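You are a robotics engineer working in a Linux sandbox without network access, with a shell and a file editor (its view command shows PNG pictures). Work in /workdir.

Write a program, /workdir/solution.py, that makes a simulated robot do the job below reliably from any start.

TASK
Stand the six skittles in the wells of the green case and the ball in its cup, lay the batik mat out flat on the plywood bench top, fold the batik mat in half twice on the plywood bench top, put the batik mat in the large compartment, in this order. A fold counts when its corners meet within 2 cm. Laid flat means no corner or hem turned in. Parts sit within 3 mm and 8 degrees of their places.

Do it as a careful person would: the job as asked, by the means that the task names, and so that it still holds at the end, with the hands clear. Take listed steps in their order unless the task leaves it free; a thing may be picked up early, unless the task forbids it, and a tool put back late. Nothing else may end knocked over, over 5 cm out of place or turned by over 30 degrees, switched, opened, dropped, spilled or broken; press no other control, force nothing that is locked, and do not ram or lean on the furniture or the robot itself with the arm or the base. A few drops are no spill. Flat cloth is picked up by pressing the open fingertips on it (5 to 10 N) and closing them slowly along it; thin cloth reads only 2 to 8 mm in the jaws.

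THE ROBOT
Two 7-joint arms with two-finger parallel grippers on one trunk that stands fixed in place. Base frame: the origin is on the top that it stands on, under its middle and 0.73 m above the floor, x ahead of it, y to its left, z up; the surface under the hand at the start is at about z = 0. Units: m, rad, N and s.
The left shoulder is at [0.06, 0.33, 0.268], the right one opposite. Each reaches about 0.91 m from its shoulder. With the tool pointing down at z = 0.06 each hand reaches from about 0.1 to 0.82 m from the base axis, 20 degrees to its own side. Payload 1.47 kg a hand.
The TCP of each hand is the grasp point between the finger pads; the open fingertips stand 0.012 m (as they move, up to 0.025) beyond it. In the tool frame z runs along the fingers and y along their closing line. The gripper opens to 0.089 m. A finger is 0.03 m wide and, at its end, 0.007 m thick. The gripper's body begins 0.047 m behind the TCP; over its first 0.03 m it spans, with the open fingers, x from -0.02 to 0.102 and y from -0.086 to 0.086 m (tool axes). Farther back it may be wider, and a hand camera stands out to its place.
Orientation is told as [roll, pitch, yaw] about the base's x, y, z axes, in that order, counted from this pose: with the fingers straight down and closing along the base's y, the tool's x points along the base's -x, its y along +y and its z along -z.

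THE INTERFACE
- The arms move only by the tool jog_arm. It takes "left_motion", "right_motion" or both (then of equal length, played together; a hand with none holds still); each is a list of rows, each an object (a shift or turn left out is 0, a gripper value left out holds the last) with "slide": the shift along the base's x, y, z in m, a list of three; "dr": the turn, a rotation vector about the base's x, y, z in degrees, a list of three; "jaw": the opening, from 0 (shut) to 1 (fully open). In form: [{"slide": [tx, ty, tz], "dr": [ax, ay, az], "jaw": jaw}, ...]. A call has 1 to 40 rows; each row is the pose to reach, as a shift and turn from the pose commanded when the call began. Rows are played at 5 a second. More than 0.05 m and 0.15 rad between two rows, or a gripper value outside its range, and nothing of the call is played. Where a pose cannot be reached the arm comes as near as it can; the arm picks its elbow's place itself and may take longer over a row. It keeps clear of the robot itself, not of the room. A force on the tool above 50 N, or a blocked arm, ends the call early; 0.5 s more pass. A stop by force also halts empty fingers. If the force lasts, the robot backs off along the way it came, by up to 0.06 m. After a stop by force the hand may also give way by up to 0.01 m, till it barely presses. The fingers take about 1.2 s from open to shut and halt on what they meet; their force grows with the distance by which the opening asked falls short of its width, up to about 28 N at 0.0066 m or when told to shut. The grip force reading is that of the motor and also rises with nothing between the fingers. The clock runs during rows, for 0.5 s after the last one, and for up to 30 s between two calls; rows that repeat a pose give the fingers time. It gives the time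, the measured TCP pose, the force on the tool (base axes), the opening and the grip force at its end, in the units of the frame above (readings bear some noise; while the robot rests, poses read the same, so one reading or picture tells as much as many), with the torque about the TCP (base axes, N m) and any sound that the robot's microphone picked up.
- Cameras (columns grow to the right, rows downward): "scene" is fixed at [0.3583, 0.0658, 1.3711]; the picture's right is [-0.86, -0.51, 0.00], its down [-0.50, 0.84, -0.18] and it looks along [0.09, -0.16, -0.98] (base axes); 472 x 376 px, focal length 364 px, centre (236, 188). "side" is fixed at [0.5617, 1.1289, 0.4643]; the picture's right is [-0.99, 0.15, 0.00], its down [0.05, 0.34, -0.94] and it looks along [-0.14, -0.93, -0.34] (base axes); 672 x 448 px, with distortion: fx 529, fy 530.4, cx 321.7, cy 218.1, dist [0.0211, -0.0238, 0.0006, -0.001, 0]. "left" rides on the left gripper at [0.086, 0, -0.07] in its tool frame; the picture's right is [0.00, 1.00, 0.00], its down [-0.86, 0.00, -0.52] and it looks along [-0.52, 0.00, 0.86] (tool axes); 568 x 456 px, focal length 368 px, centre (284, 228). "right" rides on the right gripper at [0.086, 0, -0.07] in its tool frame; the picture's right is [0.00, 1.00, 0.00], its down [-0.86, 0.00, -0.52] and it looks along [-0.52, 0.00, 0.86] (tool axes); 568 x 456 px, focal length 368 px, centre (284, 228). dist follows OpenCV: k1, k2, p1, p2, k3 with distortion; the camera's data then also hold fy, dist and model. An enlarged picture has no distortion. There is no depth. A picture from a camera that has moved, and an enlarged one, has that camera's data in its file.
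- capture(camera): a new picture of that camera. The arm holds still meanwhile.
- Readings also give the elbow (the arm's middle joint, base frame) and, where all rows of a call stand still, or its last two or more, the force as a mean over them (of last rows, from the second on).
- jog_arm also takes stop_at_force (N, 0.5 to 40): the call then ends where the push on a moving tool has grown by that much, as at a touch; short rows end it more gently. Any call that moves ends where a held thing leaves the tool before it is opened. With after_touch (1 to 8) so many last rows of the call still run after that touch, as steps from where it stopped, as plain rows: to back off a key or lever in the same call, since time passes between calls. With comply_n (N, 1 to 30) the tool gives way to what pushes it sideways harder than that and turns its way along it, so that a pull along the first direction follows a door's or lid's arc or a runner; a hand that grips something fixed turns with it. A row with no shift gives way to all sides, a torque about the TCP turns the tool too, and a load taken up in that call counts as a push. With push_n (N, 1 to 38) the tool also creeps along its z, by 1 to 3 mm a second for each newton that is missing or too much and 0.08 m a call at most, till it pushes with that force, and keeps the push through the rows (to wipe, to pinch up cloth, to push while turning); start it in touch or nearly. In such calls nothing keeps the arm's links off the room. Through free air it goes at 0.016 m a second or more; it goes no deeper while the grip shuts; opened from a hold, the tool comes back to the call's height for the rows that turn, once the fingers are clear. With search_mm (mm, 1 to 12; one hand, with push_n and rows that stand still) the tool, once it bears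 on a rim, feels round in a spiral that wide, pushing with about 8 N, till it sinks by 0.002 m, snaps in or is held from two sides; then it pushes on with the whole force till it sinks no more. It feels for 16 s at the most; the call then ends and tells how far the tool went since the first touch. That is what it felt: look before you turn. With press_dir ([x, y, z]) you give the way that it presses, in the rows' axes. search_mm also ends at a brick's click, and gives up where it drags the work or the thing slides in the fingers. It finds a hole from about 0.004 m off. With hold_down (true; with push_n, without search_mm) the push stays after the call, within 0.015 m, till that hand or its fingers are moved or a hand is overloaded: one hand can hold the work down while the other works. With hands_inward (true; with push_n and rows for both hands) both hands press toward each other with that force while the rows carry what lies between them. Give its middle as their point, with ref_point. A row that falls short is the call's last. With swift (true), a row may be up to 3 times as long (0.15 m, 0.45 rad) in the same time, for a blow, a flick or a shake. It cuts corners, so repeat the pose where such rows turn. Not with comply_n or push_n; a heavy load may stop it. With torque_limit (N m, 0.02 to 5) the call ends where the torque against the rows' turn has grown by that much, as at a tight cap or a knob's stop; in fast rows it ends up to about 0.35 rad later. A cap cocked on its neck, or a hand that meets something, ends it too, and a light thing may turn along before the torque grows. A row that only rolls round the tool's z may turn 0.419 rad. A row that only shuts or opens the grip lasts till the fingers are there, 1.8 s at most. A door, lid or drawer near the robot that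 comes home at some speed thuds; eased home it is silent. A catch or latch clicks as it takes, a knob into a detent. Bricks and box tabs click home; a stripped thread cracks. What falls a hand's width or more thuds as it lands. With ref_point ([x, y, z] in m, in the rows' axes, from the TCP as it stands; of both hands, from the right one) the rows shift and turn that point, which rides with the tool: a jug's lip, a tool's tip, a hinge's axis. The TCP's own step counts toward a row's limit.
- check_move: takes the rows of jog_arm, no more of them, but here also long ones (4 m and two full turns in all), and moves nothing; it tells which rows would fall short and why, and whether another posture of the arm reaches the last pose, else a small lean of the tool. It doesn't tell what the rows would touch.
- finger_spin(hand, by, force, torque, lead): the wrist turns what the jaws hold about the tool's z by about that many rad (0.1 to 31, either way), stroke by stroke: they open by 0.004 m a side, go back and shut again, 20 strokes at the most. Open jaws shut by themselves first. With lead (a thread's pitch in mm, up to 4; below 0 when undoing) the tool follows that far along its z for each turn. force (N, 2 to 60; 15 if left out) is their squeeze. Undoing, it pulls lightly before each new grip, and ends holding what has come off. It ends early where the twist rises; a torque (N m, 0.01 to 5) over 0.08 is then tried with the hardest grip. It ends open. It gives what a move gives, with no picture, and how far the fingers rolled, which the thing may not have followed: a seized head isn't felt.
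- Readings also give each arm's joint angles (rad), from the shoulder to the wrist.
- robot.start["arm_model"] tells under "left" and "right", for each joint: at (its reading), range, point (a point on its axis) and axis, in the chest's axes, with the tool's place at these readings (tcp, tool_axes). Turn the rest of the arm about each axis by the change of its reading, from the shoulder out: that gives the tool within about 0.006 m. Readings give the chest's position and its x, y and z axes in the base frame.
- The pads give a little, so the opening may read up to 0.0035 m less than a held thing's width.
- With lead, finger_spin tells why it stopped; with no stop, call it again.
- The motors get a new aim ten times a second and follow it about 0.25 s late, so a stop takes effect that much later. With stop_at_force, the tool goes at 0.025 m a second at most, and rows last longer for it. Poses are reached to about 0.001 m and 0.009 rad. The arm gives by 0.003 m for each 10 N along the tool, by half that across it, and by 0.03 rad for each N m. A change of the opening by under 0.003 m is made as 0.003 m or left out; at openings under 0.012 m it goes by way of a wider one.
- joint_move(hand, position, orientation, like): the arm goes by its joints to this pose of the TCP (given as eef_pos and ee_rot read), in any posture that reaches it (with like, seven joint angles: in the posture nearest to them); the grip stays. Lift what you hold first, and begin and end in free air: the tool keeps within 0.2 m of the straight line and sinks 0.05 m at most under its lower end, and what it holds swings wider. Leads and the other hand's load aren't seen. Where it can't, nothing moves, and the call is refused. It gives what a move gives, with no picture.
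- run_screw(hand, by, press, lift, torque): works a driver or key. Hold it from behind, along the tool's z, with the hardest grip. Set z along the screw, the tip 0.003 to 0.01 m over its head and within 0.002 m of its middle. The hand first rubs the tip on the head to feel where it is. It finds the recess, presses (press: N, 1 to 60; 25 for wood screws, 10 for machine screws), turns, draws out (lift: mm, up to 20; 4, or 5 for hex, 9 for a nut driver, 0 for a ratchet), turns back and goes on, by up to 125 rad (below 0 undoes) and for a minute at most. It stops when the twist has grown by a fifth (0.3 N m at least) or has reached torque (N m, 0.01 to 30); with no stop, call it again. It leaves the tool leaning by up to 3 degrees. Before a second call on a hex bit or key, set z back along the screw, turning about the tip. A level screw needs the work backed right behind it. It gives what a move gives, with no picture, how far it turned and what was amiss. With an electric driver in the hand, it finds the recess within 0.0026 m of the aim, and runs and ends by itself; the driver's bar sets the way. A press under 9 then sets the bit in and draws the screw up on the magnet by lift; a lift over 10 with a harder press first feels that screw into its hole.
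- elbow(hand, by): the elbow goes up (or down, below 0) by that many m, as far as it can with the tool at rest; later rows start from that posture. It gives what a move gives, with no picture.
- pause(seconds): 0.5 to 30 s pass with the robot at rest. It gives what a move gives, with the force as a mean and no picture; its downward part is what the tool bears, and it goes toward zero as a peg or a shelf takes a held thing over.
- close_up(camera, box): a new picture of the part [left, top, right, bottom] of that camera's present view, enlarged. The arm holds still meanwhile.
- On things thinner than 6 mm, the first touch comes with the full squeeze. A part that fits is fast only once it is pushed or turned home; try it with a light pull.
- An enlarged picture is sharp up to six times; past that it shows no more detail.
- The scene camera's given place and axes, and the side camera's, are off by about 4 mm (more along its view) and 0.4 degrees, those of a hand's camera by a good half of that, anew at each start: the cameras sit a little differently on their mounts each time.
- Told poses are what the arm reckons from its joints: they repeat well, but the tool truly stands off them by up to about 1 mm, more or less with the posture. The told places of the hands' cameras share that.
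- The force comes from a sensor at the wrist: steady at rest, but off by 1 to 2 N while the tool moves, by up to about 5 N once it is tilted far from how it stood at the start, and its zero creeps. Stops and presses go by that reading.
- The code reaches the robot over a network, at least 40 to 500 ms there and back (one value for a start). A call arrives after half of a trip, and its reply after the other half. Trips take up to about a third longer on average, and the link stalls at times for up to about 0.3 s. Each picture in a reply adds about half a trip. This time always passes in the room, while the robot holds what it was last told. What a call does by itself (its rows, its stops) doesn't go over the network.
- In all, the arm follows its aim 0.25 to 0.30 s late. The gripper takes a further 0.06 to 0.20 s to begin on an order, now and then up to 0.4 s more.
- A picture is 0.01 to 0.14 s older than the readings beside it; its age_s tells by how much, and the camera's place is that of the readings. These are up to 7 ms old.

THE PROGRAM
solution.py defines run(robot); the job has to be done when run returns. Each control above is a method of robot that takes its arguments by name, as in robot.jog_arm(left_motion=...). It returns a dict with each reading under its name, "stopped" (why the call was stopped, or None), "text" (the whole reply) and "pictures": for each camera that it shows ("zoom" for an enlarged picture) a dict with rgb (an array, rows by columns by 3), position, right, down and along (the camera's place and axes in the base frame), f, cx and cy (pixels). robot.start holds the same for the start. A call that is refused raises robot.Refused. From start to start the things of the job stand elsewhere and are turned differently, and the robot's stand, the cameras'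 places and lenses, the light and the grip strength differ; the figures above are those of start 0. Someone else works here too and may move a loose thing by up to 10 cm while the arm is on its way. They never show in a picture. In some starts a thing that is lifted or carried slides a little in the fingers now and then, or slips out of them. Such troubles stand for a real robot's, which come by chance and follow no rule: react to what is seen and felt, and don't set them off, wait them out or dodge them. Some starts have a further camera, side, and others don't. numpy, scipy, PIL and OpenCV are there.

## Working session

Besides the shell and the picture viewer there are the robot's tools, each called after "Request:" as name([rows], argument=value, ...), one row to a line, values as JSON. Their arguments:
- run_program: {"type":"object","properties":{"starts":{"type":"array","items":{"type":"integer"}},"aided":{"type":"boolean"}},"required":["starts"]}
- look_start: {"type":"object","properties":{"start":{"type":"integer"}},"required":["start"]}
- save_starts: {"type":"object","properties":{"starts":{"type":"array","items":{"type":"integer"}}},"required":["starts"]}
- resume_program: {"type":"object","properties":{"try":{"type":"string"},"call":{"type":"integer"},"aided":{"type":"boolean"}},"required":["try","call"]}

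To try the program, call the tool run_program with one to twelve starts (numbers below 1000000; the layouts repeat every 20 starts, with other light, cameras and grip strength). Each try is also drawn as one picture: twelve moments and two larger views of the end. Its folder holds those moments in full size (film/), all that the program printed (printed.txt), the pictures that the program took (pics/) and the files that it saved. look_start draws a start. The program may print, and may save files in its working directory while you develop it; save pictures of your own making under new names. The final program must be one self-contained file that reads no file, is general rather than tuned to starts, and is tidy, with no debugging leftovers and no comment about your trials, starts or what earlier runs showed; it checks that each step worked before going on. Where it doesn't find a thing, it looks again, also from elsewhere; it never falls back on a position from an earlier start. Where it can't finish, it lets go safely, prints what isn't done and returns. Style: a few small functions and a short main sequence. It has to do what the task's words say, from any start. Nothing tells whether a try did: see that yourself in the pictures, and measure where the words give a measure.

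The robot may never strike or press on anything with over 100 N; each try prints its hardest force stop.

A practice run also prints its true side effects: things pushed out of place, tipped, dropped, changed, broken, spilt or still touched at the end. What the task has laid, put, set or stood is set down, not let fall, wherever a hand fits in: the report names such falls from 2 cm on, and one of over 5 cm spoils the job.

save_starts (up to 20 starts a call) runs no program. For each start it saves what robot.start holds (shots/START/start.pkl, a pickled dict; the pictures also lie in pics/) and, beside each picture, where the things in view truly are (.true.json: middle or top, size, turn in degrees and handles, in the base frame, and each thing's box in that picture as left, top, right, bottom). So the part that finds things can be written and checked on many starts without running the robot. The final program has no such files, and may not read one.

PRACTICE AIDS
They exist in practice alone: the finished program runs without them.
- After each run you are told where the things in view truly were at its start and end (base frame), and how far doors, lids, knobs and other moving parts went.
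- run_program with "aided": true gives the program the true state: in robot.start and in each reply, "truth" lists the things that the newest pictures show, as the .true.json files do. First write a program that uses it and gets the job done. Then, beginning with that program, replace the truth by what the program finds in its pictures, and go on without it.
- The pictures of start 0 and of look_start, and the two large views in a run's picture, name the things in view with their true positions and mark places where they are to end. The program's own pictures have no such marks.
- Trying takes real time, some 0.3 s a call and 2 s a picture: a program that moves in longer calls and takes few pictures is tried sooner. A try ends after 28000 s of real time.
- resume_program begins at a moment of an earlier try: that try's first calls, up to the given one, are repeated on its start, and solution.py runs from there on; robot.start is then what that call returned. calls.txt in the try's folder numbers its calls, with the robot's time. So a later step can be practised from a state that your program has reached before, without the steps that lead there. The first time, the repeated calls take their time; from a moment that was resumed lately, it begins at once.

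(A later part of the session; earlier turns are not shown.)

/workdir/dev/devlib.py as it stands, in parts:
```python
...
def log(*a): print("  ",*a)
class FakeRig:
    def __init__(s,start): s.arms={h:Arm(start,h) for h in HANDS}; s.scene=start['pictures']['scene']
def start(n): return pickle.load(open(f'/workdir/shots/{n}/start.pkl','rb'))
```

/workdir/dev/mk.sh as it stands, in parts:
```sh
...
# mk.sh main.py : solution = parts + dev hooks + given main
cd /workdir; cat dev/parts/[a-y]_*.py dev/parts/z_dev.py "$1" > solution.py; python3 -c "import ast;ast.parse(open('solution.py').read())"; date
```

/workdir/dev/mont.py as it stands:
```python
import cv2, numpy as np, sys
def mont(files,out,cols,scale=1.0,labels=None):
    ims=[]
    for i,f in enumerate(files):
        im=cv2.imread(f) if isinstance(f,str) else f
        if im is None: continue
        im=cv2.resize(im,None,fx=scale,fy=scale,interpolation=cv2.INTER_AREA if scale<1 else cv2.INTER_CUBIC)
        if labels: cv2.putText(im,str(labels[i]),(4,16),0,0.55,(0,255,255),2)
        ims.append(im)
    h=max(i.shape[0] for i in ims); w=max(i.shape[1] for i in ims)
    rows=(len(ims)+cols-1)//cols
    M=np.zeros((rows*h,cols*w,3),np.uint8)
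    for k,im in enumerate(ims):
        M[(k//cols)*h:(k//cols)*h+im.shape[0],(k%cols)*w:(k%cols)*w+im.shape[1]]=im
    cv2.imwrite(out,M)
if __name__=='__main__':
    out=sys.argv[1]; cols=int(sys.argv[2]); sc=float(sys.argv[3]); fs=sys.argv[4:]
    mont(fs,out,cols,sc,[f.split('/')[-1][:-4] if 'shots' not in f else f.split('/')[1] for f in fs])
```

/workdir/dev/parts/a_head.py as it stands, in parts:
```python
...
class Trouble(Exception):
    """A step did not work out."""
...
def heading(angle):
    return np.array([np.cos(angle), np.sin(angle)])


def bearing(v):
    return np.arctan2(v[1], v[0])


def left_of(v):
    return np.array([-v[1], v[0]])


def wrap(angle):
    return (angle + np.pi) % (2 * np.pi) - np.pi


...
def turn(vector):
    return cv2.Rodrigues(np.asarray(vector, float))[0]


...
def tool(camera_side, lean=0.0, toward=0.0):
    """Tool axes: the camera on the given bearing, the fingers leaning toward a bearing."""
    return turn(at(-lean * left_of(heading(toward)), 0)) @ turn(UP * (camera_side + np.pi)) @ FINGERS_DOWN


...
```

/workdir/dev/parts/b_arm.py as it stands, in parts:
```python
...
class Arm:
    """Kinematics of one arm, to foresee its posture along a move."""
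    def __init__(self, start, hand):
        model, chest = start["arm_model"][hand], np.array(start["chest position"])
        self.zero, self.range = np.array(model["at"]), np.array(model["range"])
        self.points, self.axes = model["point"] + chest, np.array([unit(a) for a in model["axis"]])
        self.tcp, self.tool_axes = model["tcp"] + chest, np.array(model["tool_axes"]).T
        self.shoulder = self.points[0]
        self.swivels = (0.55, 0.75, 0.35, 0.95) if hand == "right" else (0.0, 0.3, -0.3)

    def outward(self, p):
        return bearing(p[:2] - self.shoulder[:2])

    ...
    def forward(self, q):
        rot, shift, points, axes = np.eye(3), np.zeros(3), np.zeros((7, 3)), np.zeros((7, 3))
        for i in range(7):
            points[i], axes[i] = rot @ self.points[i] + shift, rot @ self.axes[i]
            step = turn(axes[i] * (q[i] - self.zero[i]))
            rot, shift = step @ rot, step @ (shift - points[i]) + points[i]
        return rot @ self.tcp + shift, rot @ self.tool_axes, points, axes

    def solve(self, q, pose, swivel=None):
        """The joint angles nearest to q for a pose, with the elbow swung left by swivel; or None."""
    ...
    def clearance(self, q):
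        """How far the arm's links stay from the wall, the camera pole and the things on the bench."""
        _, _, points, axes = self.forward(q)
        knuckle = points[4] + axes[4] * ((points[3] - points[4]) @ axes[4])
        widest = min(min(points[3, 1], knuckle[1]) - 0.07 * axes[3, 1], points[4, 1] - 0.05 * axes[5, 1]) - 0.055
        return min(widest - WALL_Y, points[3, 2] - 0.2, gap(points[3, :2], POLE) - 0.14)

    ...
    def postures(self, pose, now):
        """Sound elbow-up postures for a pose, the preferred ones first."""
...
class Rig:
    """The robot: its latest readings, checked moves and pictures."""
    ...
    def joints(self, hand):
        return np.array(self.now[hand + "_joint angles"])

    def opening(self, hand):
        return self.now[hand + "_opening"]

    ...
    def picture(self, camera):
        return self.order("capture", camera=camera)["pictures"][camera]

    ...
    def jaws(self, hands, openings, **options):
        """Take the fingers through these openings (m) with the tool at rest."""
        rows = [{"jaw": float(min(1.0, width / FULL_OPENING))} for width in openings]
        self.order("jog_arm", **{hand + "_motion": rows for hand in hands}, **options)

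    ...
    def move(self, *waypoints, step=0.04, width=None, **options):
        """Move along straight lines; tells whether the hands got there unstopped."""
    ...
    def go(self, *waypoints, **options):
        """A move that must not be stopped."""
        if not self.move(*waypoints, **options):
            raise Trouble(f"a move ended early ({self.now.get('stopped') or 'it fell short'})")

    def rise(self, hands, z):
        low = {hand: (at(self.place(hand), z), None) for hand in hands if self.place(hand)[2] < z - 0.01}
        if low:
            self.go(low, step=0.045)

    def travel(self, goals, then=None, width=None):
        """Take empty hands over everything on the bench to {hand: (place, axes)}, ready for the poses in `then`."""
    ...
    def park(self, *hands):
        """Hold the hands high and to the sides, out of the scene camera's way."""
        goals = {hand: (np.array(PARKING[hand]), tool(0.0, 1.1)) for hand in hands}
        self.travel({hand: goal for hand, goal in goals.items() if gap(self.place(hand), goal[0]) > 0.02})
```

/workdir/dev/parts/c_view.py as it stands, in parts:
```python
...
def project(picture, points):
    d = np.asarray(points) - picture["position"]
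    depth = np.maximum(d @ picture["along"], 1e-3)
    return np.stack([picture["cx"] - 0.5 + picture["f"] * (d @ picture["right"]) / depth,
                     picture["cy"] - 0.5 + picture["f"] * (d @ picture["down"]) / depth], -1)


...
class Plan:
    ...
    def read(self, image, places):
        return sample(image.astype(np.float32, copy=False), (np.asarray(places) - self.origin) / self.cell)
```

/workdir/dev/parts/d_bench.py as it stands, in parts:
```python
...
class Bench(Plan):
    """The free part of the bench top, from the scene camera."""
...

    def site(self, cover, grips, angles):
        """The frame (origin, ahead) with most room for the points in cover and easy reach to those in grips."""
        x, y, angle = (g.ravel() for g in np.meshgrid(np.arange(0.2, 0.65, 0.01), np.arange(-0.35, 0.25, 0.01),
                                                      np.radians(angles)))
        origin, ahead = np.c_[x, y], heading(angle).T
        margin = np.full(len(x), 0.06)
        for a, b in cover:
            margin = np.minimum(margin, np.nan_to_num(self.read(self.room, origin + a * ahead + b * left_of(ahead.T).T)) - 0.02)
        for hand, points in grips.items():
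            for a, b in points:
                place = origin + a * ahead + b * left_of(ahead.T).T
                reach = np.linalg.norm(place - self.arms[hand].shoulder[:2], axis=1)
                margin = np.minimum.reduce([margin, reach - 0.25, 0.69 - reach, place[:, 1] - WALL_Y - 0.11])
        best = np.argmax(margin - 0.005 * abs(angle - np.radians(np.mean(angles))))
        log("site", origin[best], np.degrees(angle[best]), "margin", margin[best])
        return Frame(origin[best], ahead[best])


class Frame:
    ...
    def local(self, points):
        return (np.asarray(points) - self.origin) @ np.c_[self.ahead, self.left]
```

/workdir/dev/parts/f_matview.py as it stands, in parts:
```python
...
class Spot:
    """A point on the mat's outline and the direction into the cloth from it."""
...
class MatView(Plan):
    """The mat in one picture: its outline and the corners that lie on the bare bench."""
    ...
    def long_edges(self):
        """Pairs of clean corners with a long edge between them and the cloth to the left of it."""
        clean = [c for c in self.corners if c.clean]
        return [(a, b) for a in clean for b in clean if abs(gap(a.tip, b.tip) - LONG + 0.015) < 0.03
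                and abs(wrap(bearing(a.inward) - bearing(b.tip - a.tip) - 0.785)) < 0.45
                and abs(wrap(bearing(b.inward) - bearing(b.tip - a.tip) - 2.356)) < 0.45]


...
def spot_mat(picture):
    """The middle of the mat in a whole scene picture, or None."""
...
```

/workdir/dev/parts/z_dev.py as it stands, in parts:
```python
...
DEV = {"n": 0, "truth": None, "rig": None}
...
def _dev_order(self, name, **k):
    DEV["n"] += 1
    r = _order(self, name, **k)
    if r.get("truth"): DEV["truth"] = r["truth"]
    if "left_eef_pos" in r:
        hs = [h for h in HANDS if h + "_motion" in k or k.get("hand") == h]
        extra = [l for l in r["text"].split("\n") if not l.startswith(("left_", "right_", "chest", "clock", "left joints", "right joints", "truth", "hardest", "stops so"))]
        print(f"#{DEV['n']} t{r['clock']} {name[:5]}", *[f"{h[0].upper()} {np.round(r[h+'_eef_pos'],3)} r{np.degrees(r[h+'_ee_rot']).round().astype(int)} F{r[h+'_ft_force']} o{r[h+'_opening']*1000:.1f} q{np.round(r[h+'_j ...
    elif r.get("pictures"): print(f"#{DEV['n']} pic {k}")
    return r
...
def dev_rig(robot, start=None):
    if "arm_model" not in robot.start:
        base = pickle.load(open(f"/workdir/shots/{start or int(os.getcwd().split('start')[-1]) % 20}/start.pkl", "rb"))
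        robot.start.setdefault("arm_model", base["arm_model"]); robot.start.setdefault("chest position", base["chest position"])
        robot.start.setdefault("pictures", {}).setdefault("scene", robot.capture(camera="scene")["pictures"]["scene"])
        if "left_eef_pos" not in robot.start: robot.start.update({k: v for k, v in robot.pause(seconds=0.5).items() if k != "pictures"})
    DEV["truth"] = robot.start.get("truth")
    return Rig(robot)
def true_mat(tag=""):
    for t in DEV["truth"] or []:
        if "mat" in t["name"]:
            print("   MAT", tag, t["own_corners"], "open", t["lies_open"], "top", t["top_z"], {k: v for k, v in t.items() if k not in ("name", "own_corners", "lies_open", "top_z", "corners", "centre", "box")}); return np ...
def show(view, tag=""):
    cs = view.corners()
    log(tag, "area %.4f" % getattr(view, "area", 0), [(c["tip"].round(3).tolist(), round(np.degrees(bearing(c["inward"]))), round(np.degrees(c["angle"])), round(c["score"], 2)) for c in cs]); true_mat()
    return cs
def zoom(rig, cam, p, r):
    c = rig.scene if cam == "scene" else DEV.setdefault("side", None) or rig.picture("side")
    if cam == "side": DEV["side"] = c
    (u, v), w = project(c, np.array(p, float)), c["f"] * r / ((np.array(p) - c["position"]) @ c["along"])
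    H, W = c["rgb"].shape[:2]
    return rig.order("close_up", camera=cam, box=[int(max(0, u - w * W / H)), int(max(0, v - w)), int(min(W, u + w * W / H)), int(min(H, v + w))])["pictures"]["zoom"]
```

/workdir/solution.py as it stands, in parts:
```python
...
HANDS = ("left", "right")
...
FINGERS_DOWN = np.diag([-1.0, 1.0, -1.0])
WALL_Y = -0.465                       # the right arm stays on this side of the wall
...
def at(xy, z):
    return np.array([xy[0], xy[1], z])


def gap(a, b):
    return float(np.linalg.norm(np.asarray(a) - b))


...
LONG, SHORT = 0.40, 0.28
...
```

View /workdir/dev/m1.png

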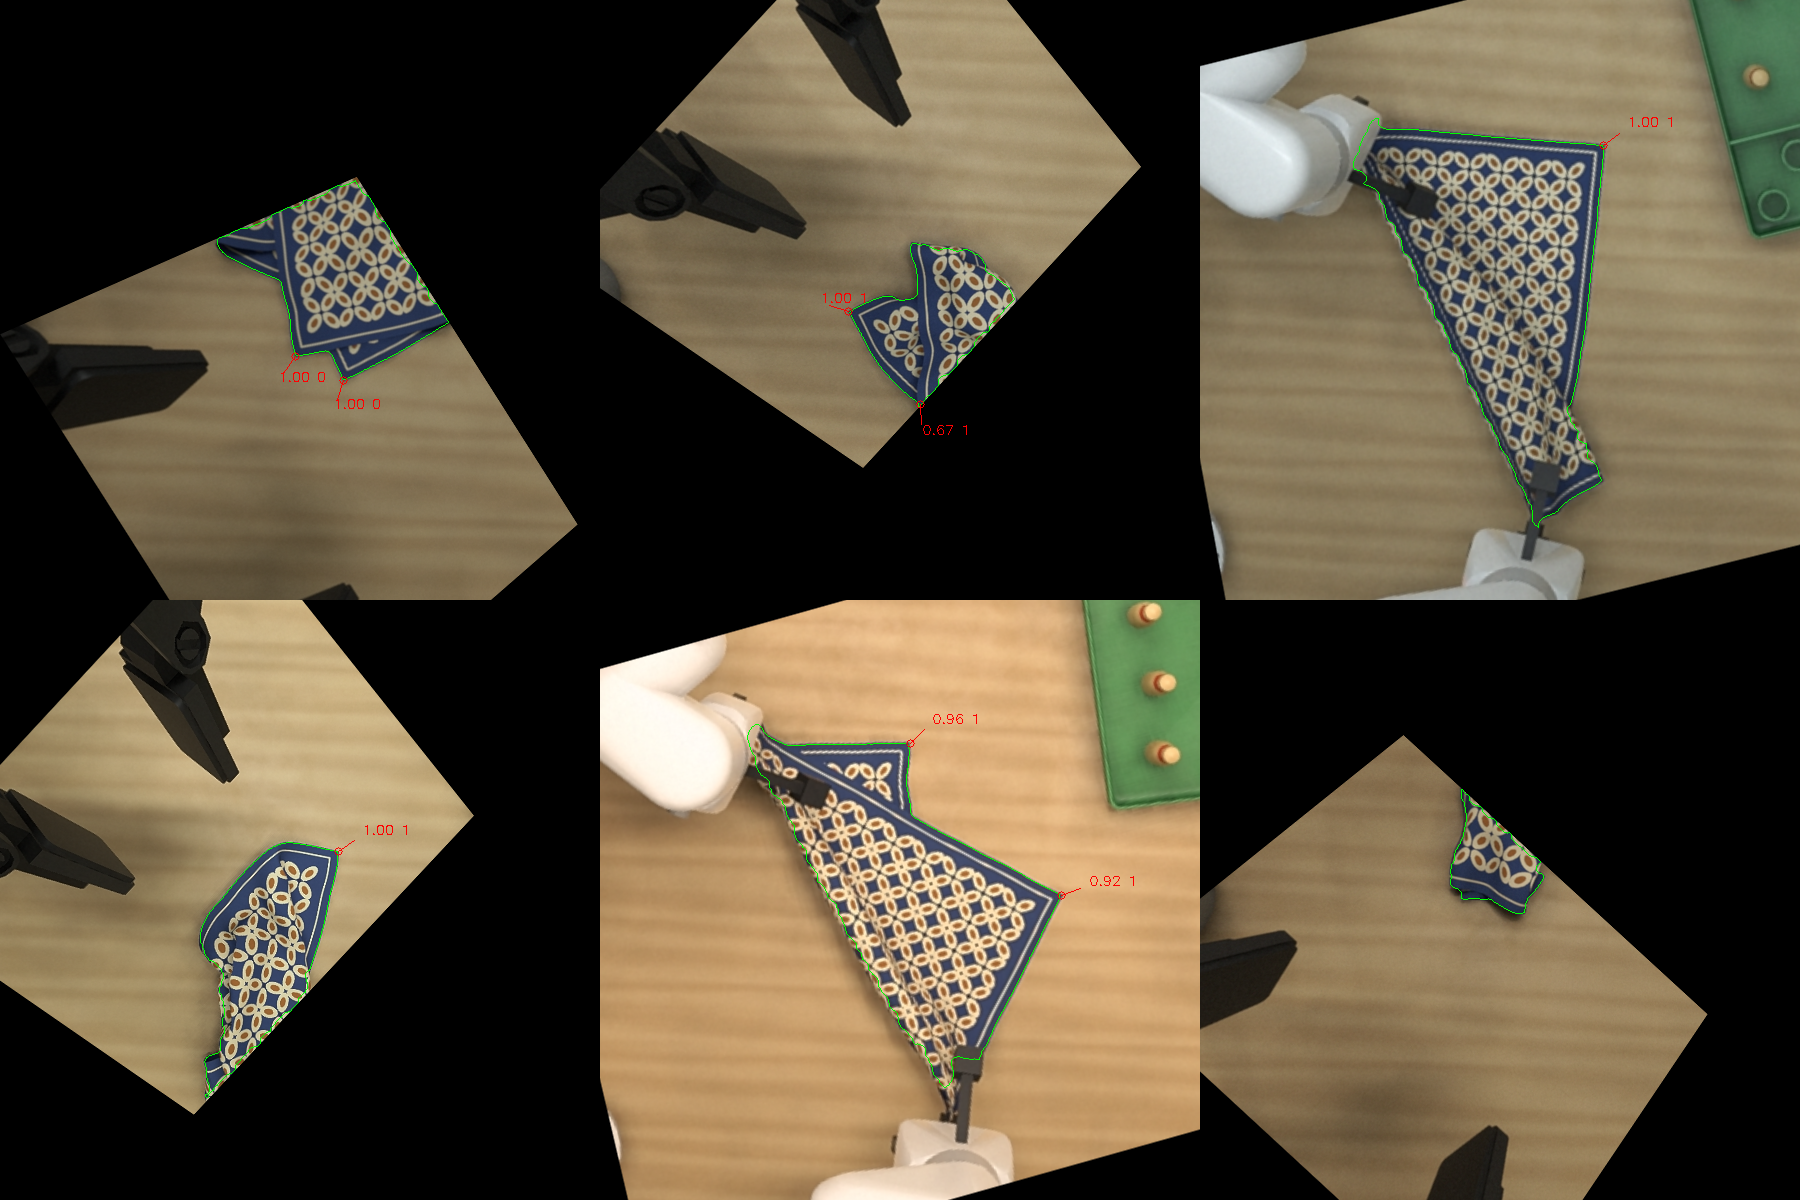

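```bash
cd /workdir/dev; cat > parts/g_cloth.py <<'E'


# ---------------------------------------------------------------- handling the mat

SIDE = {"left": 1, "right": -1}
OTHER = {"left": "right", "right": "left"}
TOUCH_Z = 0.026                       # height of the TCP when the shut fingertips are on the bench
PINCH_WIDTH = 0.062
INSET = 0.022                         # a corner is pinched this far from its tip


class MatWork:
    """Laying out, folding and putting away the mat."""

    def __init__(self, rig):
        self.rig = rig
        self.held = {}                # hand: bearing of its camera, counted from the way into the cloth
        self.choose_sites()

    def choose_sites(self):
        bench = self.bench = Bench(self.rig, self.rig.picture("scene"))
        a, b = SHORT / 2 + 0.015, LONG / 2
        cover = [(i * a, j * b) for i in (-1, 0, 1) for j in (-1, -0.5, 0, 0.5, 1)]
        self.site = bench.site(cover, {hand: [(i * a, s * (b - 0.015)) for i in (-1, 1)] for hand, s in SIDE.items()},
                               range(0, 65, 5))
        self.lanes = {}
        for hand, s in SIDE.items():
            cover = [(i * w, s * (0.24 - t)) for t, w in ((0, 0.03), (0.15, 0.07), (0.3, 0.1), (0.48, 0.06)) for i in (-1, 1)]
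            self.lanes[hand] = bench.site(cover, {hand: [(0, s * 0.24), (0, -s * 0.2)], OTHER[hand]: [(0, -s * 0.17)]},
                                          range(-20, 31, 5))

    def look(self, around=None, radius=0.27):
        """The mat in an enlarged scene picture."""
        for _ in range(4):
            if around is None:
                around = spot_mat(self.rig.picture("scene"))
            if around is not None:
                view = MatView(self.rig.close_up(around, radius), around)
                show(view)
                if view.outline is not None and view.whole:
                    return view
                around, radius = None if view.outline is None else view.middle, max(radius, 0.27)
        raise Trouble("the mat is not to be seen")

    def reaches(self, hand, spot):
        place = spot.tip + INSET * spot.inward
        return 0.24 < self.rig.arms[hand].radius(place) < 0.7 and place[1] > WALL_Y + 0.1 and self.bench.room_at(place) > 0.04

    def grip(self, hand, spot, z, inset=INSET):
        return at(spot.tip + inset * spot.inward, z), tool(bearing(spot.inward) + self.held[hand])

    def pinch(self, grips, width=PINCH_WIDTH):
        """Press the open fingers on the bench at {hand: (place, axes)} and close them; tells which hands missed."""
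        rig = self.rig
        rig.go({hand: (at(place, 0.05), axes) for hand, (place, axes) in grips.items()},
               {hand: (at(place, TOUCH_Z), axes) for hand, (place, axes) in grips.items()}, step=0.03, width=width)
        rig.jaws(grips, [width] * 3, push_n=7)
        rig.jaws(grips, [*np.linspace(width, 0, 9)[1:], 0, 0], push_n=7)
        return [hand for hand in grips if rig.opening(hand) < 0.001]

    def take(self, spots):
        """Pinch up the mat at {hand: spot}; gives the spots as the hands' own cameras saw them."""
        rig, seen = self.rig, {}
        for hand, spot in spots.items():
            self.held[hand] = np.pi * (np.cos(bearing(spot.inward) - rig.arms[hand].outward(spot.tip)) < 0)
        rig.travel({hand: self.grip(hand, spot, 0.12) for hand, spot in spots.items()},
                   {hand: [self.grip(hand, spot, 0.02)] for hand, spot in spots.items()}, PINCH_WIDTH)
        for inset in (INSET, INSET + 0.008, INSET + 0.016):
            for hand, spot in spots.items():
                seen[hand] = MatView(rig.picture(hand), spot.tip, 0.12).match(spot)
                if seen[hand] is None:
                    raise Trouble("the mat is no longer where it was")
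                log("take", hand, spot.tip, "->", seen[hand].tip, round(np.degrees(bearing(seen[hand].inward))), round(seen[hand].score, 2), seen[hand].alone)
            spots = {hand: seen[hand] for hand in self.pinch({hand: self.grip(hand, seen[hand], 0, inset) for hand in spots})}
            if not spots:
                return seen
            rig.jaws(spots, [PINCH_WIDTH])
            rig.rise(spots, 0.12)
        raise Trouble("the mat could not be pinched")

    def carry(self, *waypoints, **options):
        self.rig.go(*waypoints, **options)
        if any(self.rig.opening(hand) < 0.001 for hand in self.held):
            raise Trouble("the mat slipped out of the fingers")

    def let_go(self, *hands):
        rig = self.rig
        if any(rig.place(hand)[2] > 0.045 for hand in hands):
            rig.move({hand: (at(rig.place(hand), 0.035), None) for hand in hands})
        rig.jaws(hands, [0.05])
        for hand in hands:
            self.held.pop(hand, None)
        rig.rise(hands, SAFE_Z)

    def trail(self, hand):
        """Let the mat hang from one hand and draw it out along the bench."""
        arm, lane, s = self.rig.arms[hand], self.lanes[hand], SIDE[hand]
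        def pose(place, z, lean=0.0):
            return {hand: (at(place, z), tool(arm.outward(place), lean, arm.outward(place)))}
        self.rig.rise([hand], 0.16)
        self.carry(pose((self.rig.place(hand)[:2] + lane.origin) / 2, 0.45, 0.4), pose(lane(0, -s * 0.2), 0.51, 0.8),
                   pose(lane(0, s * 0.05), 0.27), {hand: (at(lane(0, s * 0.24), 0.12), tool(bearing(-s * lane.left) + self.held[hand]))})
        return self.look(lane(0, 0))

    def both(self, ahead, span, z, way):
        """Both hands over the site, holding the corners of an edge that is drawn the given way."""
        site = self.site
        return {hand: (at(site(ahead, s * span / 2), z), tool(bearing(-s * site.left - way * site.ahead) + self.held[hand]))
                for hand, s in SIDE.items()}

    def span(self):
        return gap(self.rig.place("left"), self.rig.place("right"))

    def stretch(self, way):
        """Lift the mat between both hands and draw them apart till it is taut; gives their distance."""
        span = min(self.span(), 0.42) - 0.02
        self.rig.go({hand: (at(self.rig.place(hand), 0.13), None) for hand in HANDS})
        self.carry(self.both(0, span, 0.27, way))
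        self.rig.move(self.both(0, 0.48, 0.27, way), stop_at_force=4)
        log("span", self.span()); true_mat()
        return self.span()

    def lay(self, span, way, z=0.035):
        """Draw the hanging mat down onto the site, toward the robot (way -1) or away from it."""
        self.carry(self.both(-way * 0.13, span, 0.31, way), self.both(-way * 0.16, span, 0.31, way))
        self.carry(self.both(-way * 0.09, span, 0.26, way), self.both(way * 0.145, span, z, way), step=0.03)

    def first_spot(self, view):
        """The hand and the spot to begin with: a corner if one lies free, else a hem far from the middle."""
        order = np.argsort(-np.linalg.norm(view.outline - view.middle, axis=1))
        for spot in [c for c in view.corners if c.clean] + [view.spot(tip) for tip in view.outline[order[::20]]]:
            for hand in sorted(HANDS, key=lambda hand: self.rig.arms[hand].radius(spot.tip)):
                if self.reaches(hand, spot):
                    return hand, spot
        raise Trouble("no hem of the mat can be reached")

    def tail(self, view, holder):
        """The spot of a trailed mat that is to be taken next, and how far it lies from the holding hand."""
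        hand = self.rig.place(holder)[:2]
        reach = np.linalg.norm(view.outline - hand, axis=1)
        corners = [c for c in view.corners if c.score > 0.8 and gap(c.tip, hand) > reach.max() - (0.1 if c.clean else 0.03)]
        spot = max(corners, key=lambda c: gap(c.tip, hand) + 0.1 * c.clean, default=None) or view.spot(view.outline[reach.argmax()])
        return spot, gap(spot.tip, hand)

    def take_peak(self, span):
        """With a diagonal held, lay the mat down so that its other corners stick out, and change to one."""
        self.lay(span, -1, 0.07)
        view = self.look(self.site(-0.04, 0))
        choices = [(gap(c.tip, self.rig.place(OTHER[hand])[:2]), hand, c) for c in view.corners for hand in HANDS
                   if c.clean and self.reaches(hand, c)]
        length, hand, corner = max(choices, key=lambda choice: choice[0], default=(0, None, None))
        if length > SHORT + 0.02:
            self.let_go(hand)
            self.take({hand: corner})
            return hand

    def find_edge(self, view):
        """Go from corner to corner till the hands hold the ends of a long edge; gives their distance."""
        holder, spot = self.first_spot(view)
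        self.take({holder: spot})
        for _ in range(6):
            tail, length = self.tail(self.trail(holder), holder)
            log("tail", tail.tip, tail.score, tail.alone, length)
            holder = OTHER[holder]
            self.take({holder: tail})
            if length > 0.37:
                span = self.stretch(-1)
                if span > LONG + 0.01:
                    holder = self.take_peak(span - 0.015) or holder
                    span = self.stretch(-1)
                if abs(span - LONG + 0.025) < 0.025:
                    return span
            self.let_go(OTHER[holder])
            self.rig.park(OTHER[holder])
        raise Trouble("no edge of the mat could be found")

    def spread(self, view):
        """Take the mat by a long edge and lay it on the site."""
        for a, b in sorted(view.long_edges(), key=lambda edge: -self.site.local(edge[0].tip + edge[1].tip)[0]):
            way = np.sign((b.tip - a.tip) @ self.site.left)
            spots = {"left": b, "right": a} if way > 0 else {"left": a, "right": b}
            if abs((b.tip - a.tip) @ self.site.left) > 0.25 and all(self.reaches(*item) for item in spots.items()):
                self.take(spots)
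                span = self.stretch(way)
                break
        else:
            way, span = -1, self.find_edge(view)
        self.lay(span - 0.012, way)
        true_mat("laid")
        self.let_go(*HANDS)
        self.rig.park(*HANDS)
E
python3 - <<'E'
p='parts/d_bench.py'; s=open(p).read()
s=s.replace('''    def site(self''','''    def room_at(self, places):
        return np.nan_to_num(self.read(self.room, np.atleast_2d(places)))

    def site(self''').replace('np.nan_to_num(self.read(self.room, origin + a * ahead + b * left_of(ahead.T).T))','self.room_at(origin + a * ahead + b * left_of(ahead.T).T)').replace("np.linalg.norm(place - self.arms[hand].shoulder[:2], axis=1)","self.arms[hand].radius(place)")
open(p,'w').write(s)
p='parts/z_dev.py'; s=open(p).read()
a=s.index('def show'); b=s.index('def zoom')
s=s[:a]+'''def show(view, tag=""):
    log(tag, "area %.4f" % getattr(view, "area", 0), "whole", getattr(view, "whole", None), [(c.tip.round(3).tolist(), round(np.degrees(bearing(c.inward))), round(c.score, 2), bool(c.alone)) for c in view.corners]); true_mat()
'''+s[b:]
s=s.replace('''    DEV["truth"] = robot.start.get("truth")''','''    DEV["truth"] = robot.start.get("truth"); DEV["start"] = int(os.getcwd().split("start")[-1]) if "start" in os.getcwd() else 0''')
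s=s.replace(''' q{np.round(r[h+'_joint angles'],1)}"''',''' c{self.arms[h].clearance(self.joints(h)):.2f}"''')
s+='''def main(robot):
    import traceback, sys
    with open("log.txt", "w", buffering=1) as f:
        out, sys.stdout = sys.stdout, f
        try: note = work(robot)
        except Exception as e: traceback.print_exc(file=f); note = repr(e)
        sys.stdout = out
    print(note)
run = main
'''
open(p,'w').write(s)
E
cat > main_flat.py <<'E'
def is_flat(view):
    cs = [c for c in view.corners if c.clean]
    if len(cs) != 4: return False
    quad = cv2.contourArea(cv2.convexHull(np.float32([c.tip for c in cs]) * 1000)) / 1e6
    log("quad", quad, view.area, sorted(round(gap(a.tip, b.tip), 4) for a in cs for b in cs)[4::2])
    return view.area > 0.95 * LONG * SHORT
def work(robot):
    rig = dev_rig(robot)
    rig.park("right", "left")
    mat = MatWork(rig)
    view = mat.look(radius=0.2)
    for k in range(4):
        mat.spread(view)
        view = mat.look(mat.site.origin)
        if is_flat(view):
            return f"flat after {k + 1} spreads at call {DEV['n']}"
    return "not flat"
E
cat > dry.py <<'E'
"""kinematic dry run: python3 dry.py"""
from devlib import *
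class Refused(Exception): pass
class FakeRobot:
    Refused=Refused
    def __init__(s,n):
        s.start=start(n); s.arms={h:Arm(s.start,h) for h in HANDS}; s.q={h:np.array(s.start[h+'_joint angles']) for h in HANDS}; s.o={h:0.0888 for h in HANDS}; s.t=0; s.calls=0; s.worst=9; s.limit=None; s.swings=0
    def reply(s,stopped=None):
        r={'stopped':stopped,'text':''}; s.calls+=1
        for h in HANDS:
            p,R,_,_=s.arms[h].forward(s.q[h]); r[h+'_eef_pos']=p; r[h+'_ee_rot']=Rotation.from_matrix(R@FINGERS_DOWN).as_euler('xyz'); r[h+'_joint angles']=s.q[h]; r[h+'_opening']=s.o[h]; r[h+'_ft_force']=[0,0,0]
        return r
    def jog_arm(s,left_motion=None,right_motion=None,**k):
        ms={h:m for h,m in zip(HANDS,(left_motion,right_motion)) if m}; p0={h:s.arms[h].forward(s.q[h])[:2] for h in ms}; n=len(next(iter(ms.values()))); assert n<=40
        s.t+=0.7
        for i in range(n):
            for h,m in ms.items():
                row=m[i]; pose=(p0[h][0]+row.get('slide',np.zeros(3)),turn(np.radians(row.get('dr',np.zeros(3))))@p0[h][1])
                q=s.arms[h].solve(s.q[h],pose); assert q is not None,'unreachable row'; s.q[h]=q; s.worst=min(s.worst,s.arms[h].clearance(q))
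                if 'jaw' in row: s.o[h]=max(0.0025,row['jaw']*0.0888)
            s.t+=0.2
            if 'stop_at_force' in k and len(ms)==2 and gap(*[s.arms[h].forward(s.q[h])[0] for h in HANDS])>s.limit: return s.reply('force')
        return s.reply()
    def joint_move(s,hand,position,orientation,like):
        s.t+=1+abs(np.array(like)-s.q[hand]).max(); s.q[hand]=np.array(like); s.swings+=1; return s.reply()
    def capture(s,camera): return {'pictures':{camera:s.start['pictures']['scene']}}
    def close_up(s,camera,box): return {'pictures':{'zoom':s.start['pictures']['scene']}}
E
cat > dry1.py <<'E'
from dry import *
import devlib, traceback, time
class V:
    def __init__(s,*a): pass
    def match(s,spot): return spot
devlib.MatView=V; devlib.show=lambda *a:None; devlib.true_mat=lambda *a:None; devlib.log=lambda *a:None
rng=np.random.default_rng(0)
for n in range(20):
    t0=time.time(); r=FakeRobot(n); rig=Rig(r); stage='park'
    try:
        rig.park('right','left'); m=MatWork(rig); m.look=lambda *a,**k:None; f=m.site
        c=spot_mat(rig.scene); a=rng.uniform(0,6.28); sp=Spot(c+0.09*heading(a),-heading(a))
        h=[h for h in HANDS if m.reaches(h,sp)] or ['left']; h=h[0]; stage='take1'
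        if not m.reaches(h,sp): sp=Spot(c,heading(a))
        m.take({h:sp})
        for k in range(2):
            stage=f'trail{k}'+h; m.trail(h); L=m.lanes[h]; h=OTHER[h]; stage=f'tail{k}'+h
            m.take({h:Spot(L(rng.uniform(-.05,.05),SIDE[h]*0.18),heading(bearing(-SIDE[h]*L.left)+rng.uniform(-.8,.8)))})
            if k==0: m.let_go(OTHER[h]); rig.park(OTHER[h])
        stage='stretch'; r.limit=0.44; s=m.stretch(-1); stage='lay diag'; m.lay(0.43,-1,0.07)
        h=HANDS[n%2]; stage='peak'+h; m.let_go(h); m.take({h:Spot(f(0.07,SIDE[h]*0.09),-f.ahead)})
        stage='stretch2'; r.limit=0.37; m.stretch(-1); stage='lay'; m.lay(0.36,-1); m.let_go(*HANDS); rig.park(*HANDS)
        stage='take far'; m.take({h:Spot(f(0.13,SIDE[h]*0.2),-f.ahead-SIDE[h]*f.left) for h in HANDS}); stage='stretch3'; m.stretch(1); stage='lay3'; m.lay(0.36,1); m.let_go(*HANDS); rig.park(*HANDS)
        print(n,'ok',f.origin,round(np.degrees(bearing(f.ahead))),'t',round(r.t),'calls',r.calls,'swings',r.swings,'worst',round(r.worst,3),'cpu',round(time.time()-t0,1))
    except Trouble as e: print(n,stage,e,f.origin,round(np.degrees(bearing(f.ahead))))
E
python3 dry1.py
```

```text
0 lay3 the right hand can't reach [ 0.42 -0.35  0.66] [ 0.44 -0.06] 25
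1 lay diag the right hand can't reach [ 0.62 -0.23  0.27] [ 0.41 -0.11] 60
2 lay3 the right hand can't reach [ 0.42 -0.35  0.66] [ 0.43 -0.06] 30
3 ok [ 0.42 -0.08] 25 t 137 calls 65 swings 15 worst 0.007 cpu 1.4
4 ok [ 0.4  -0.08] 25 t 143 calls 66 swings 16 worst 0.046 cpu 1.4
5 ok [ 0.42 -0.07] 30 t 133 calls 64 swings 14 worst 0.017 cpu 1.3
6 stretch2 the left hand can't reach [0.4  0.01 0.13] [ 0.4  -0.09] 30
7 ok [ 0.42 -0.07] 30 t 135 calls 65 swings 15 worst 0.006 cpu 1.5
8 stretch2 the left hand can't reach [0.43 0.03 0.13] [ 0.43 -0.07] 30
9 ok [ 0.41 -0.06] 25 t 135 calls 65 swings 15 worst 0.004 cpu 1.3
10 stretch2 the left hand can't reach [ 0.4  -0.01  0.13] [ 0.39 -0.11] 25
11 ok [ 0.41 -0.06] 25 t 143 calls 66 swings 15 worst 0.004 cpu 1.6
12 trail0right the right hand can't reach [0.22 0.19 0.16] [ 0.43 -0.06] 30
13 lay3 the right hand can't reach [ 0.42 -0.35  0.66] [ 0.41 -0.1 ] 45
14 stretch2 the left hand can't reach [0.39 0.   0.13] [ 0.4 -0.1] 35
15 ok [ 0.41 -0.05] 25 t 138 calls 66 swings 15 worst 0.007 cpu 1.4
16 stretch2 the left hand can't reach [0.42 0.03 0.13] [ 0.43 -0.07] 35
17 take1 the right hand can't reach [0.23 0.19 0.19] [ 0.42 -0.07] 25
18 stretch2 the left hand can't reach [0.42 0.02 0.13] [ 0.42 -0.08] 30
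19 ok [ 0.4 -0.1] 35 t 137 calls 66 swings 16 worst 0.005 cpu 1.2
```

```bash
cd /workdir/dev; python3 - <<'E'
p='parts/b_arm.py'; s=open(p).read()
s=s.replace("(0.55, 0.75, 0.35, 0.95) if hand","(0.55, 0.75, 0.35, 0.95, 0.1, -0.2) if hand")
open(p,'w').write(s)
p='parts/g_cloth.py'; s=open(p).read()
s=s.replace('''            self.held[hand] = np.pi * (np.cos(bearing(spot.inward) - rig.arms[hand].outward(spot.tip)) < 0)
''','''            usual = np.pi * (hand == "right")
            cramped = abs(wrap(bearing(spot.inward) + usual - rig.arms[hand].outward(spot.tip))) > 2.4
            self.held[hand] = usual + np.pi * cramped
''')
s=s.replace('''    def both(self, ahead, span, z, way):
        """Both hands over the site, holding the corners of an edge that is drawn the given way."""
''','''    def way(self, hand):
        """Which way to draw the held edge so that a hand's corner keeps its face up: 1 ahead, -1 back."""
        inward = heading(bearing(self.rig.pose(hand)[1][:, 0]) - self.held[hand])
        return np.sign(inward @ left_of(self.rig.place("left") - self.rig.place("right")))

    def both(self, ahead, span, z, way):
        """Both hands over the site, holding the corners of an edge that is drawn the given way."""
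''')
s=s.replace('''    def lay(self, span, way, z=0.035):
        """Draw the hanging mat down onto the site, toward the robot (way -1) or away from it."""
        self.carry(self.both(-way * 0.13, span, 0.31, way), self.both(-way * 0.16, span, 0.31, way))
        self.carry(self.both(-way * 0.09, span, 0.26, way), self.both(way * 0.145, span, z, way), step=0.03)
''','''    def lay(self, span, way):
        """Draw the mat that hangs by its long edge down onto the site."""
        self.carry(self.both(-way * 0.13, span, 0.31, way), self.both(-way * 0.16, span, 0.31, way))
        self.carry(self.both(-way * 0.09, span, 0.26, way), self.both(way * 0.145, span, 0.035, way), step=0.03)
''')
s=s.replace('''        self.lay(span, -1, 0.07)
''','''        self.carry(self.both(0.13, span, 0.28, 0))
        self.carry(self.both(0.07, span, 0.23, 0), self.both(-0.13, span, 0.06, 0), step=0.03)
''')
s=s.replace('''                span = self.stretch(-1)
                if span > LONG + 0.01:
                    holder = self.take_peak(span - 0.015) or holder
                    span = self.stretch(-1)
                if abs(span - LONG + 0.025) < 0.025:
                    return span
''','''                way = self.way(holder)
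                span = self.stretch(way)
                if span > LONG + 0.01:
                    holder = self.take_peak(span - 0.02) or holder
                    way = self.way(holder)
                    span = self.stretch(way)
                if abs(span - LONG + 0.025) < 0.025:
                    return span, way
''').replace("way, span = -1, self.find_edge(view)","span, way = self.find_edge(view)")
open(p,'w').write(s)
s=open('dry1.py').read()
s=s.replace("s=m.stretch(-1); stage='lay diag'; m.lay(0.43,-1,0.07)","s=m.stretch(m.way(h)); stage='lay diag'; m.carry(m.both(0.13,0.43,0.28,0),m.both(-0.13,0.43,0.06,0))").replace("m.stretch(-1); stage='lay'; m.lay(0.36,-1)","w=m.way(h); assert w==1; m.stretch(w); stage='lay'; m.lay(0.36,w)").replace("Spot(f(0.13,SIDE[h]*0.2),-f.ahead-SIDE[h]*f.left)","Spot(f(-0.13,SIDE[h]*0.2),f.ahead-SIDE[h]*f.left)").replace("m.stretch(1); stage='lay3'; m.lay(0.36,1)","m.stretch(-1); stage='lay3'; m.lay(0.36,-1)")
s=s.replace("print(n,stage,e,","print(n,stage,e,r.q['right'].round(1),r.q['left'].round(1),")
open('dry1.py','w').write(s)
E
python3 dry1.py; python3 - <<'E'
from devlib import *
a=Arm(start(0),'right')
for q in a.postures((np.array(PARKING['right']),tool(0,1.1)),np.zeros(7)): print(q.round(2),a.clearance(q), a.forward(q)[2][3])
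E
```

```text
0 lay the right hand can't reach [ 0.53 -0.24  0.27] [-1.  -0.   1.2  1.9  0.   1.2 -2.6] [ 0.6 -0.4 -0.   2.3 -0.   1.2 -1.3] [ 0.44 -0.06] 25
1 lay the right hand can't reach [ 0.42 -0.35  0.66] [-2.1 -0.9  2.1  1.3  0.7  1.4 -0.2] [-0.8 -1.  -0.   2.5  0.9  0.9 -1.1] [ 0.41 -0.11] 60
2 lay the right hand can't reach [ 0.42 -0.35  0.66] [-2.2 -0.7  2.2  1.4  0.6  1.3  0.2] [-0.8 -1.  -0.   2.5  0.9  0.9 -1.1] [ 0.43 -0.06] 30
3 lay the right hand can't reach [ 0.42 -0.35  0.66] [-2.1 -0.7  2.   1.6  0.7  1.3  0.2] [-0.8 -1.  -0.   2.5  0.9  0.9 -1.1] [ 0.42 -0.08] 25
4 ok [ 0.4  -0.08] 25 t 139 calls 66 swings 16 worst 0.008 cpu 1.1
5 lay the right hand can't reach [ 0.42 -0.35  0.66] [-2.1 -0.8  2.1  1.5  0.7  1.3  0.2] [-0.8 -1.  -0.   2.5  0.9  0.9 -1.1] [ 0.42 -0.07] 30
6 lay the right hand can't reach [ 0.5  -0.27  0.27] [-0.9 -0.2  1.   2.   0.2  1.2 -2.9] [ 0.5 -0.5  0.2  2.4  0.1  1.2 -1.1] [ 0.4  -0.09] 30
7 lay the right hand can't reach [ 0.42 -0.35  0.66] [-2.1 -0.8  2.1  1.5  0.7  1.3  0.2] [-0.8 -1.  -0.   2.5  0.9  0.9 -1.1] [ 0.42 -0.07] 30
8 lay the right hand can't reach [ 0.42 -0.35  0.66] [-2.2 -0.7  2.2  1.4  0.6  1.3  0.2] [-0.8 -1.  -0.   2.5  0.9  0.9 -1.1] [ 0.43 -0.07] 30
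9 trail1right the right arm can't follow its path [-1.4 -0.1  1.9  2.7  0.3  0.4  1.5] [-0.8 -1.  -0.   2.5  0.9  0.9 -1.1] [ 0.41 -0.06] 25
10 ok [ 0.39 -0.11] 25 t 133 calls 65 swings 15 worst 0.024 cpu 1.1
11 lay the right hand can't reach [ 0.42 -0.35  0.66] [-2.  -0.7  2.   1.6  0.7  1.3  0.2] [-0.8 -1.  -0.   2.5  0.9  0.9 -1.1] [ 0.41 -0.06] 25
12 lay the right hand can't reach [ 0.42 -0.35  0.66] [-2.2 -0.8  2.2  1.4  0.6  1.3  0.2] [-0.8 -1.  -0.   2.5  0.9  0.9 -1.1] [ 0.43 -0.06] 30
13 lay the right hand can't reach [ 0.42 -0.35  0.66] [-2.1 -0.8  2.1  1.4  0.7  1.3 -0. ] [-0.8 -1.  -0.   2.5  0.9  0.9 -1.1] [ 0.41 -0.1 ] 45
14 ok [ 0.4 -0.1] 35 t 135 calls 65 swings 16 worst 0.0 cpu 1.1
15 lay the right hand can't reach [ 0.42 -0.35  0.66] [-2.  -0.7  2.   1.6  0.7  1.3  0.2] [-0.8 -1.  -0.   2.5  0.9  0.9 -1.1] [ 0.41 -0.05] 25
16 lay the right hand can't reach [ 0.42 -0.35  0.66] [-2.2 -0.8  2.2  1.3  0.6  1.3  0.2] [-0.8 -1.  -0.   2.5  0.9  0.9 -1.1] [ 0.43 -0.07] 35
17 lay the right hand can't reach [ 0.42 -0.35  0.66] [-2.1 -0.7  2.   1.5  0.7  1.3  0.2] [-0.8 -1.  -0.   2.5  0.9  0.9 -1.1] [ 0.42 -0.07] 25
18 lay the right hand can't reach [ 0.42 -0.35  0.66] [-2.1 -0.7  2.1  1.5  0.6  1.3  0.2] [-0.8 -1.  -0.   2.5  0.9  0.9 -1.1] [ 0.42 -0.08] 30
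19 peakright the right arm can't follow its path [-1.9 -0.1  1.9  2.6  0.3  0.5  0.7] [ 1.1 -0.1  0.2  2.7  0.   0.5  0.3] [ 0.4 -0.1] 35
[-0.54 -0.86  0.17  1.99  0.55  0.97 -0.42] 0.04528930186702618 [-0.0964 -0.2262  0.499 ]
[-0.72 -0.88  0.22  1.98  0.7   1.04 -0.52] 0.05446738824639763 [-0.0778 -0.1941  0.4942]
[ 2.42  0.88 -2.92  1.98  0.7   1.04 -0.52] 0.05448404896429715 [-0.0777 -0.1941  0.4942]
[-0.37 -0.84  0.11  2.01  0.39  0.91 -0.31] 0.03582733206140959 [-0.1093 -0.2582  0.5021]
[-0.89 -0.91  0.26  1.96  0.84  1.13 -0.6 ] 0.05126718901886185 [-0.0551 -0.1659  0.488 ]
[ 2.25  0.91 -2.88  1.96  0.84  1.13 -0.6 ] 0.05122332295874815 [-0.0551 -0.1659  0.488 ]
[-0.19 -0.83  0.04  2.02  0.21  0.87 -0.18] 0.02493012027691216 [-0.1184 -0.2945  0.5037]
```

```bash
cd /workdir/dev; python3 - <<'E'
from devlib import *
ims=[]
for n in (0,4,6,10,13,15):
    s=start(n)
    for c in ('scene','side'):
        p=s['pictures'][c]; im=p['rgb'][:,:,::-1].copy()
        for z in np.arange(0,0.81,0.1):
            u=project(p,np.array([0.04,0,z])); cv2.circle(im,(int(u[0]),int(u[1])),2,(0,0,255),-1)
        ims.append(cv2.resize(im,None,fx=376/im.shape[0],fy=376/im.shape[0]))
mont(ims,'m1.png',4,0.85)
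E
```

```text
(no output)
```

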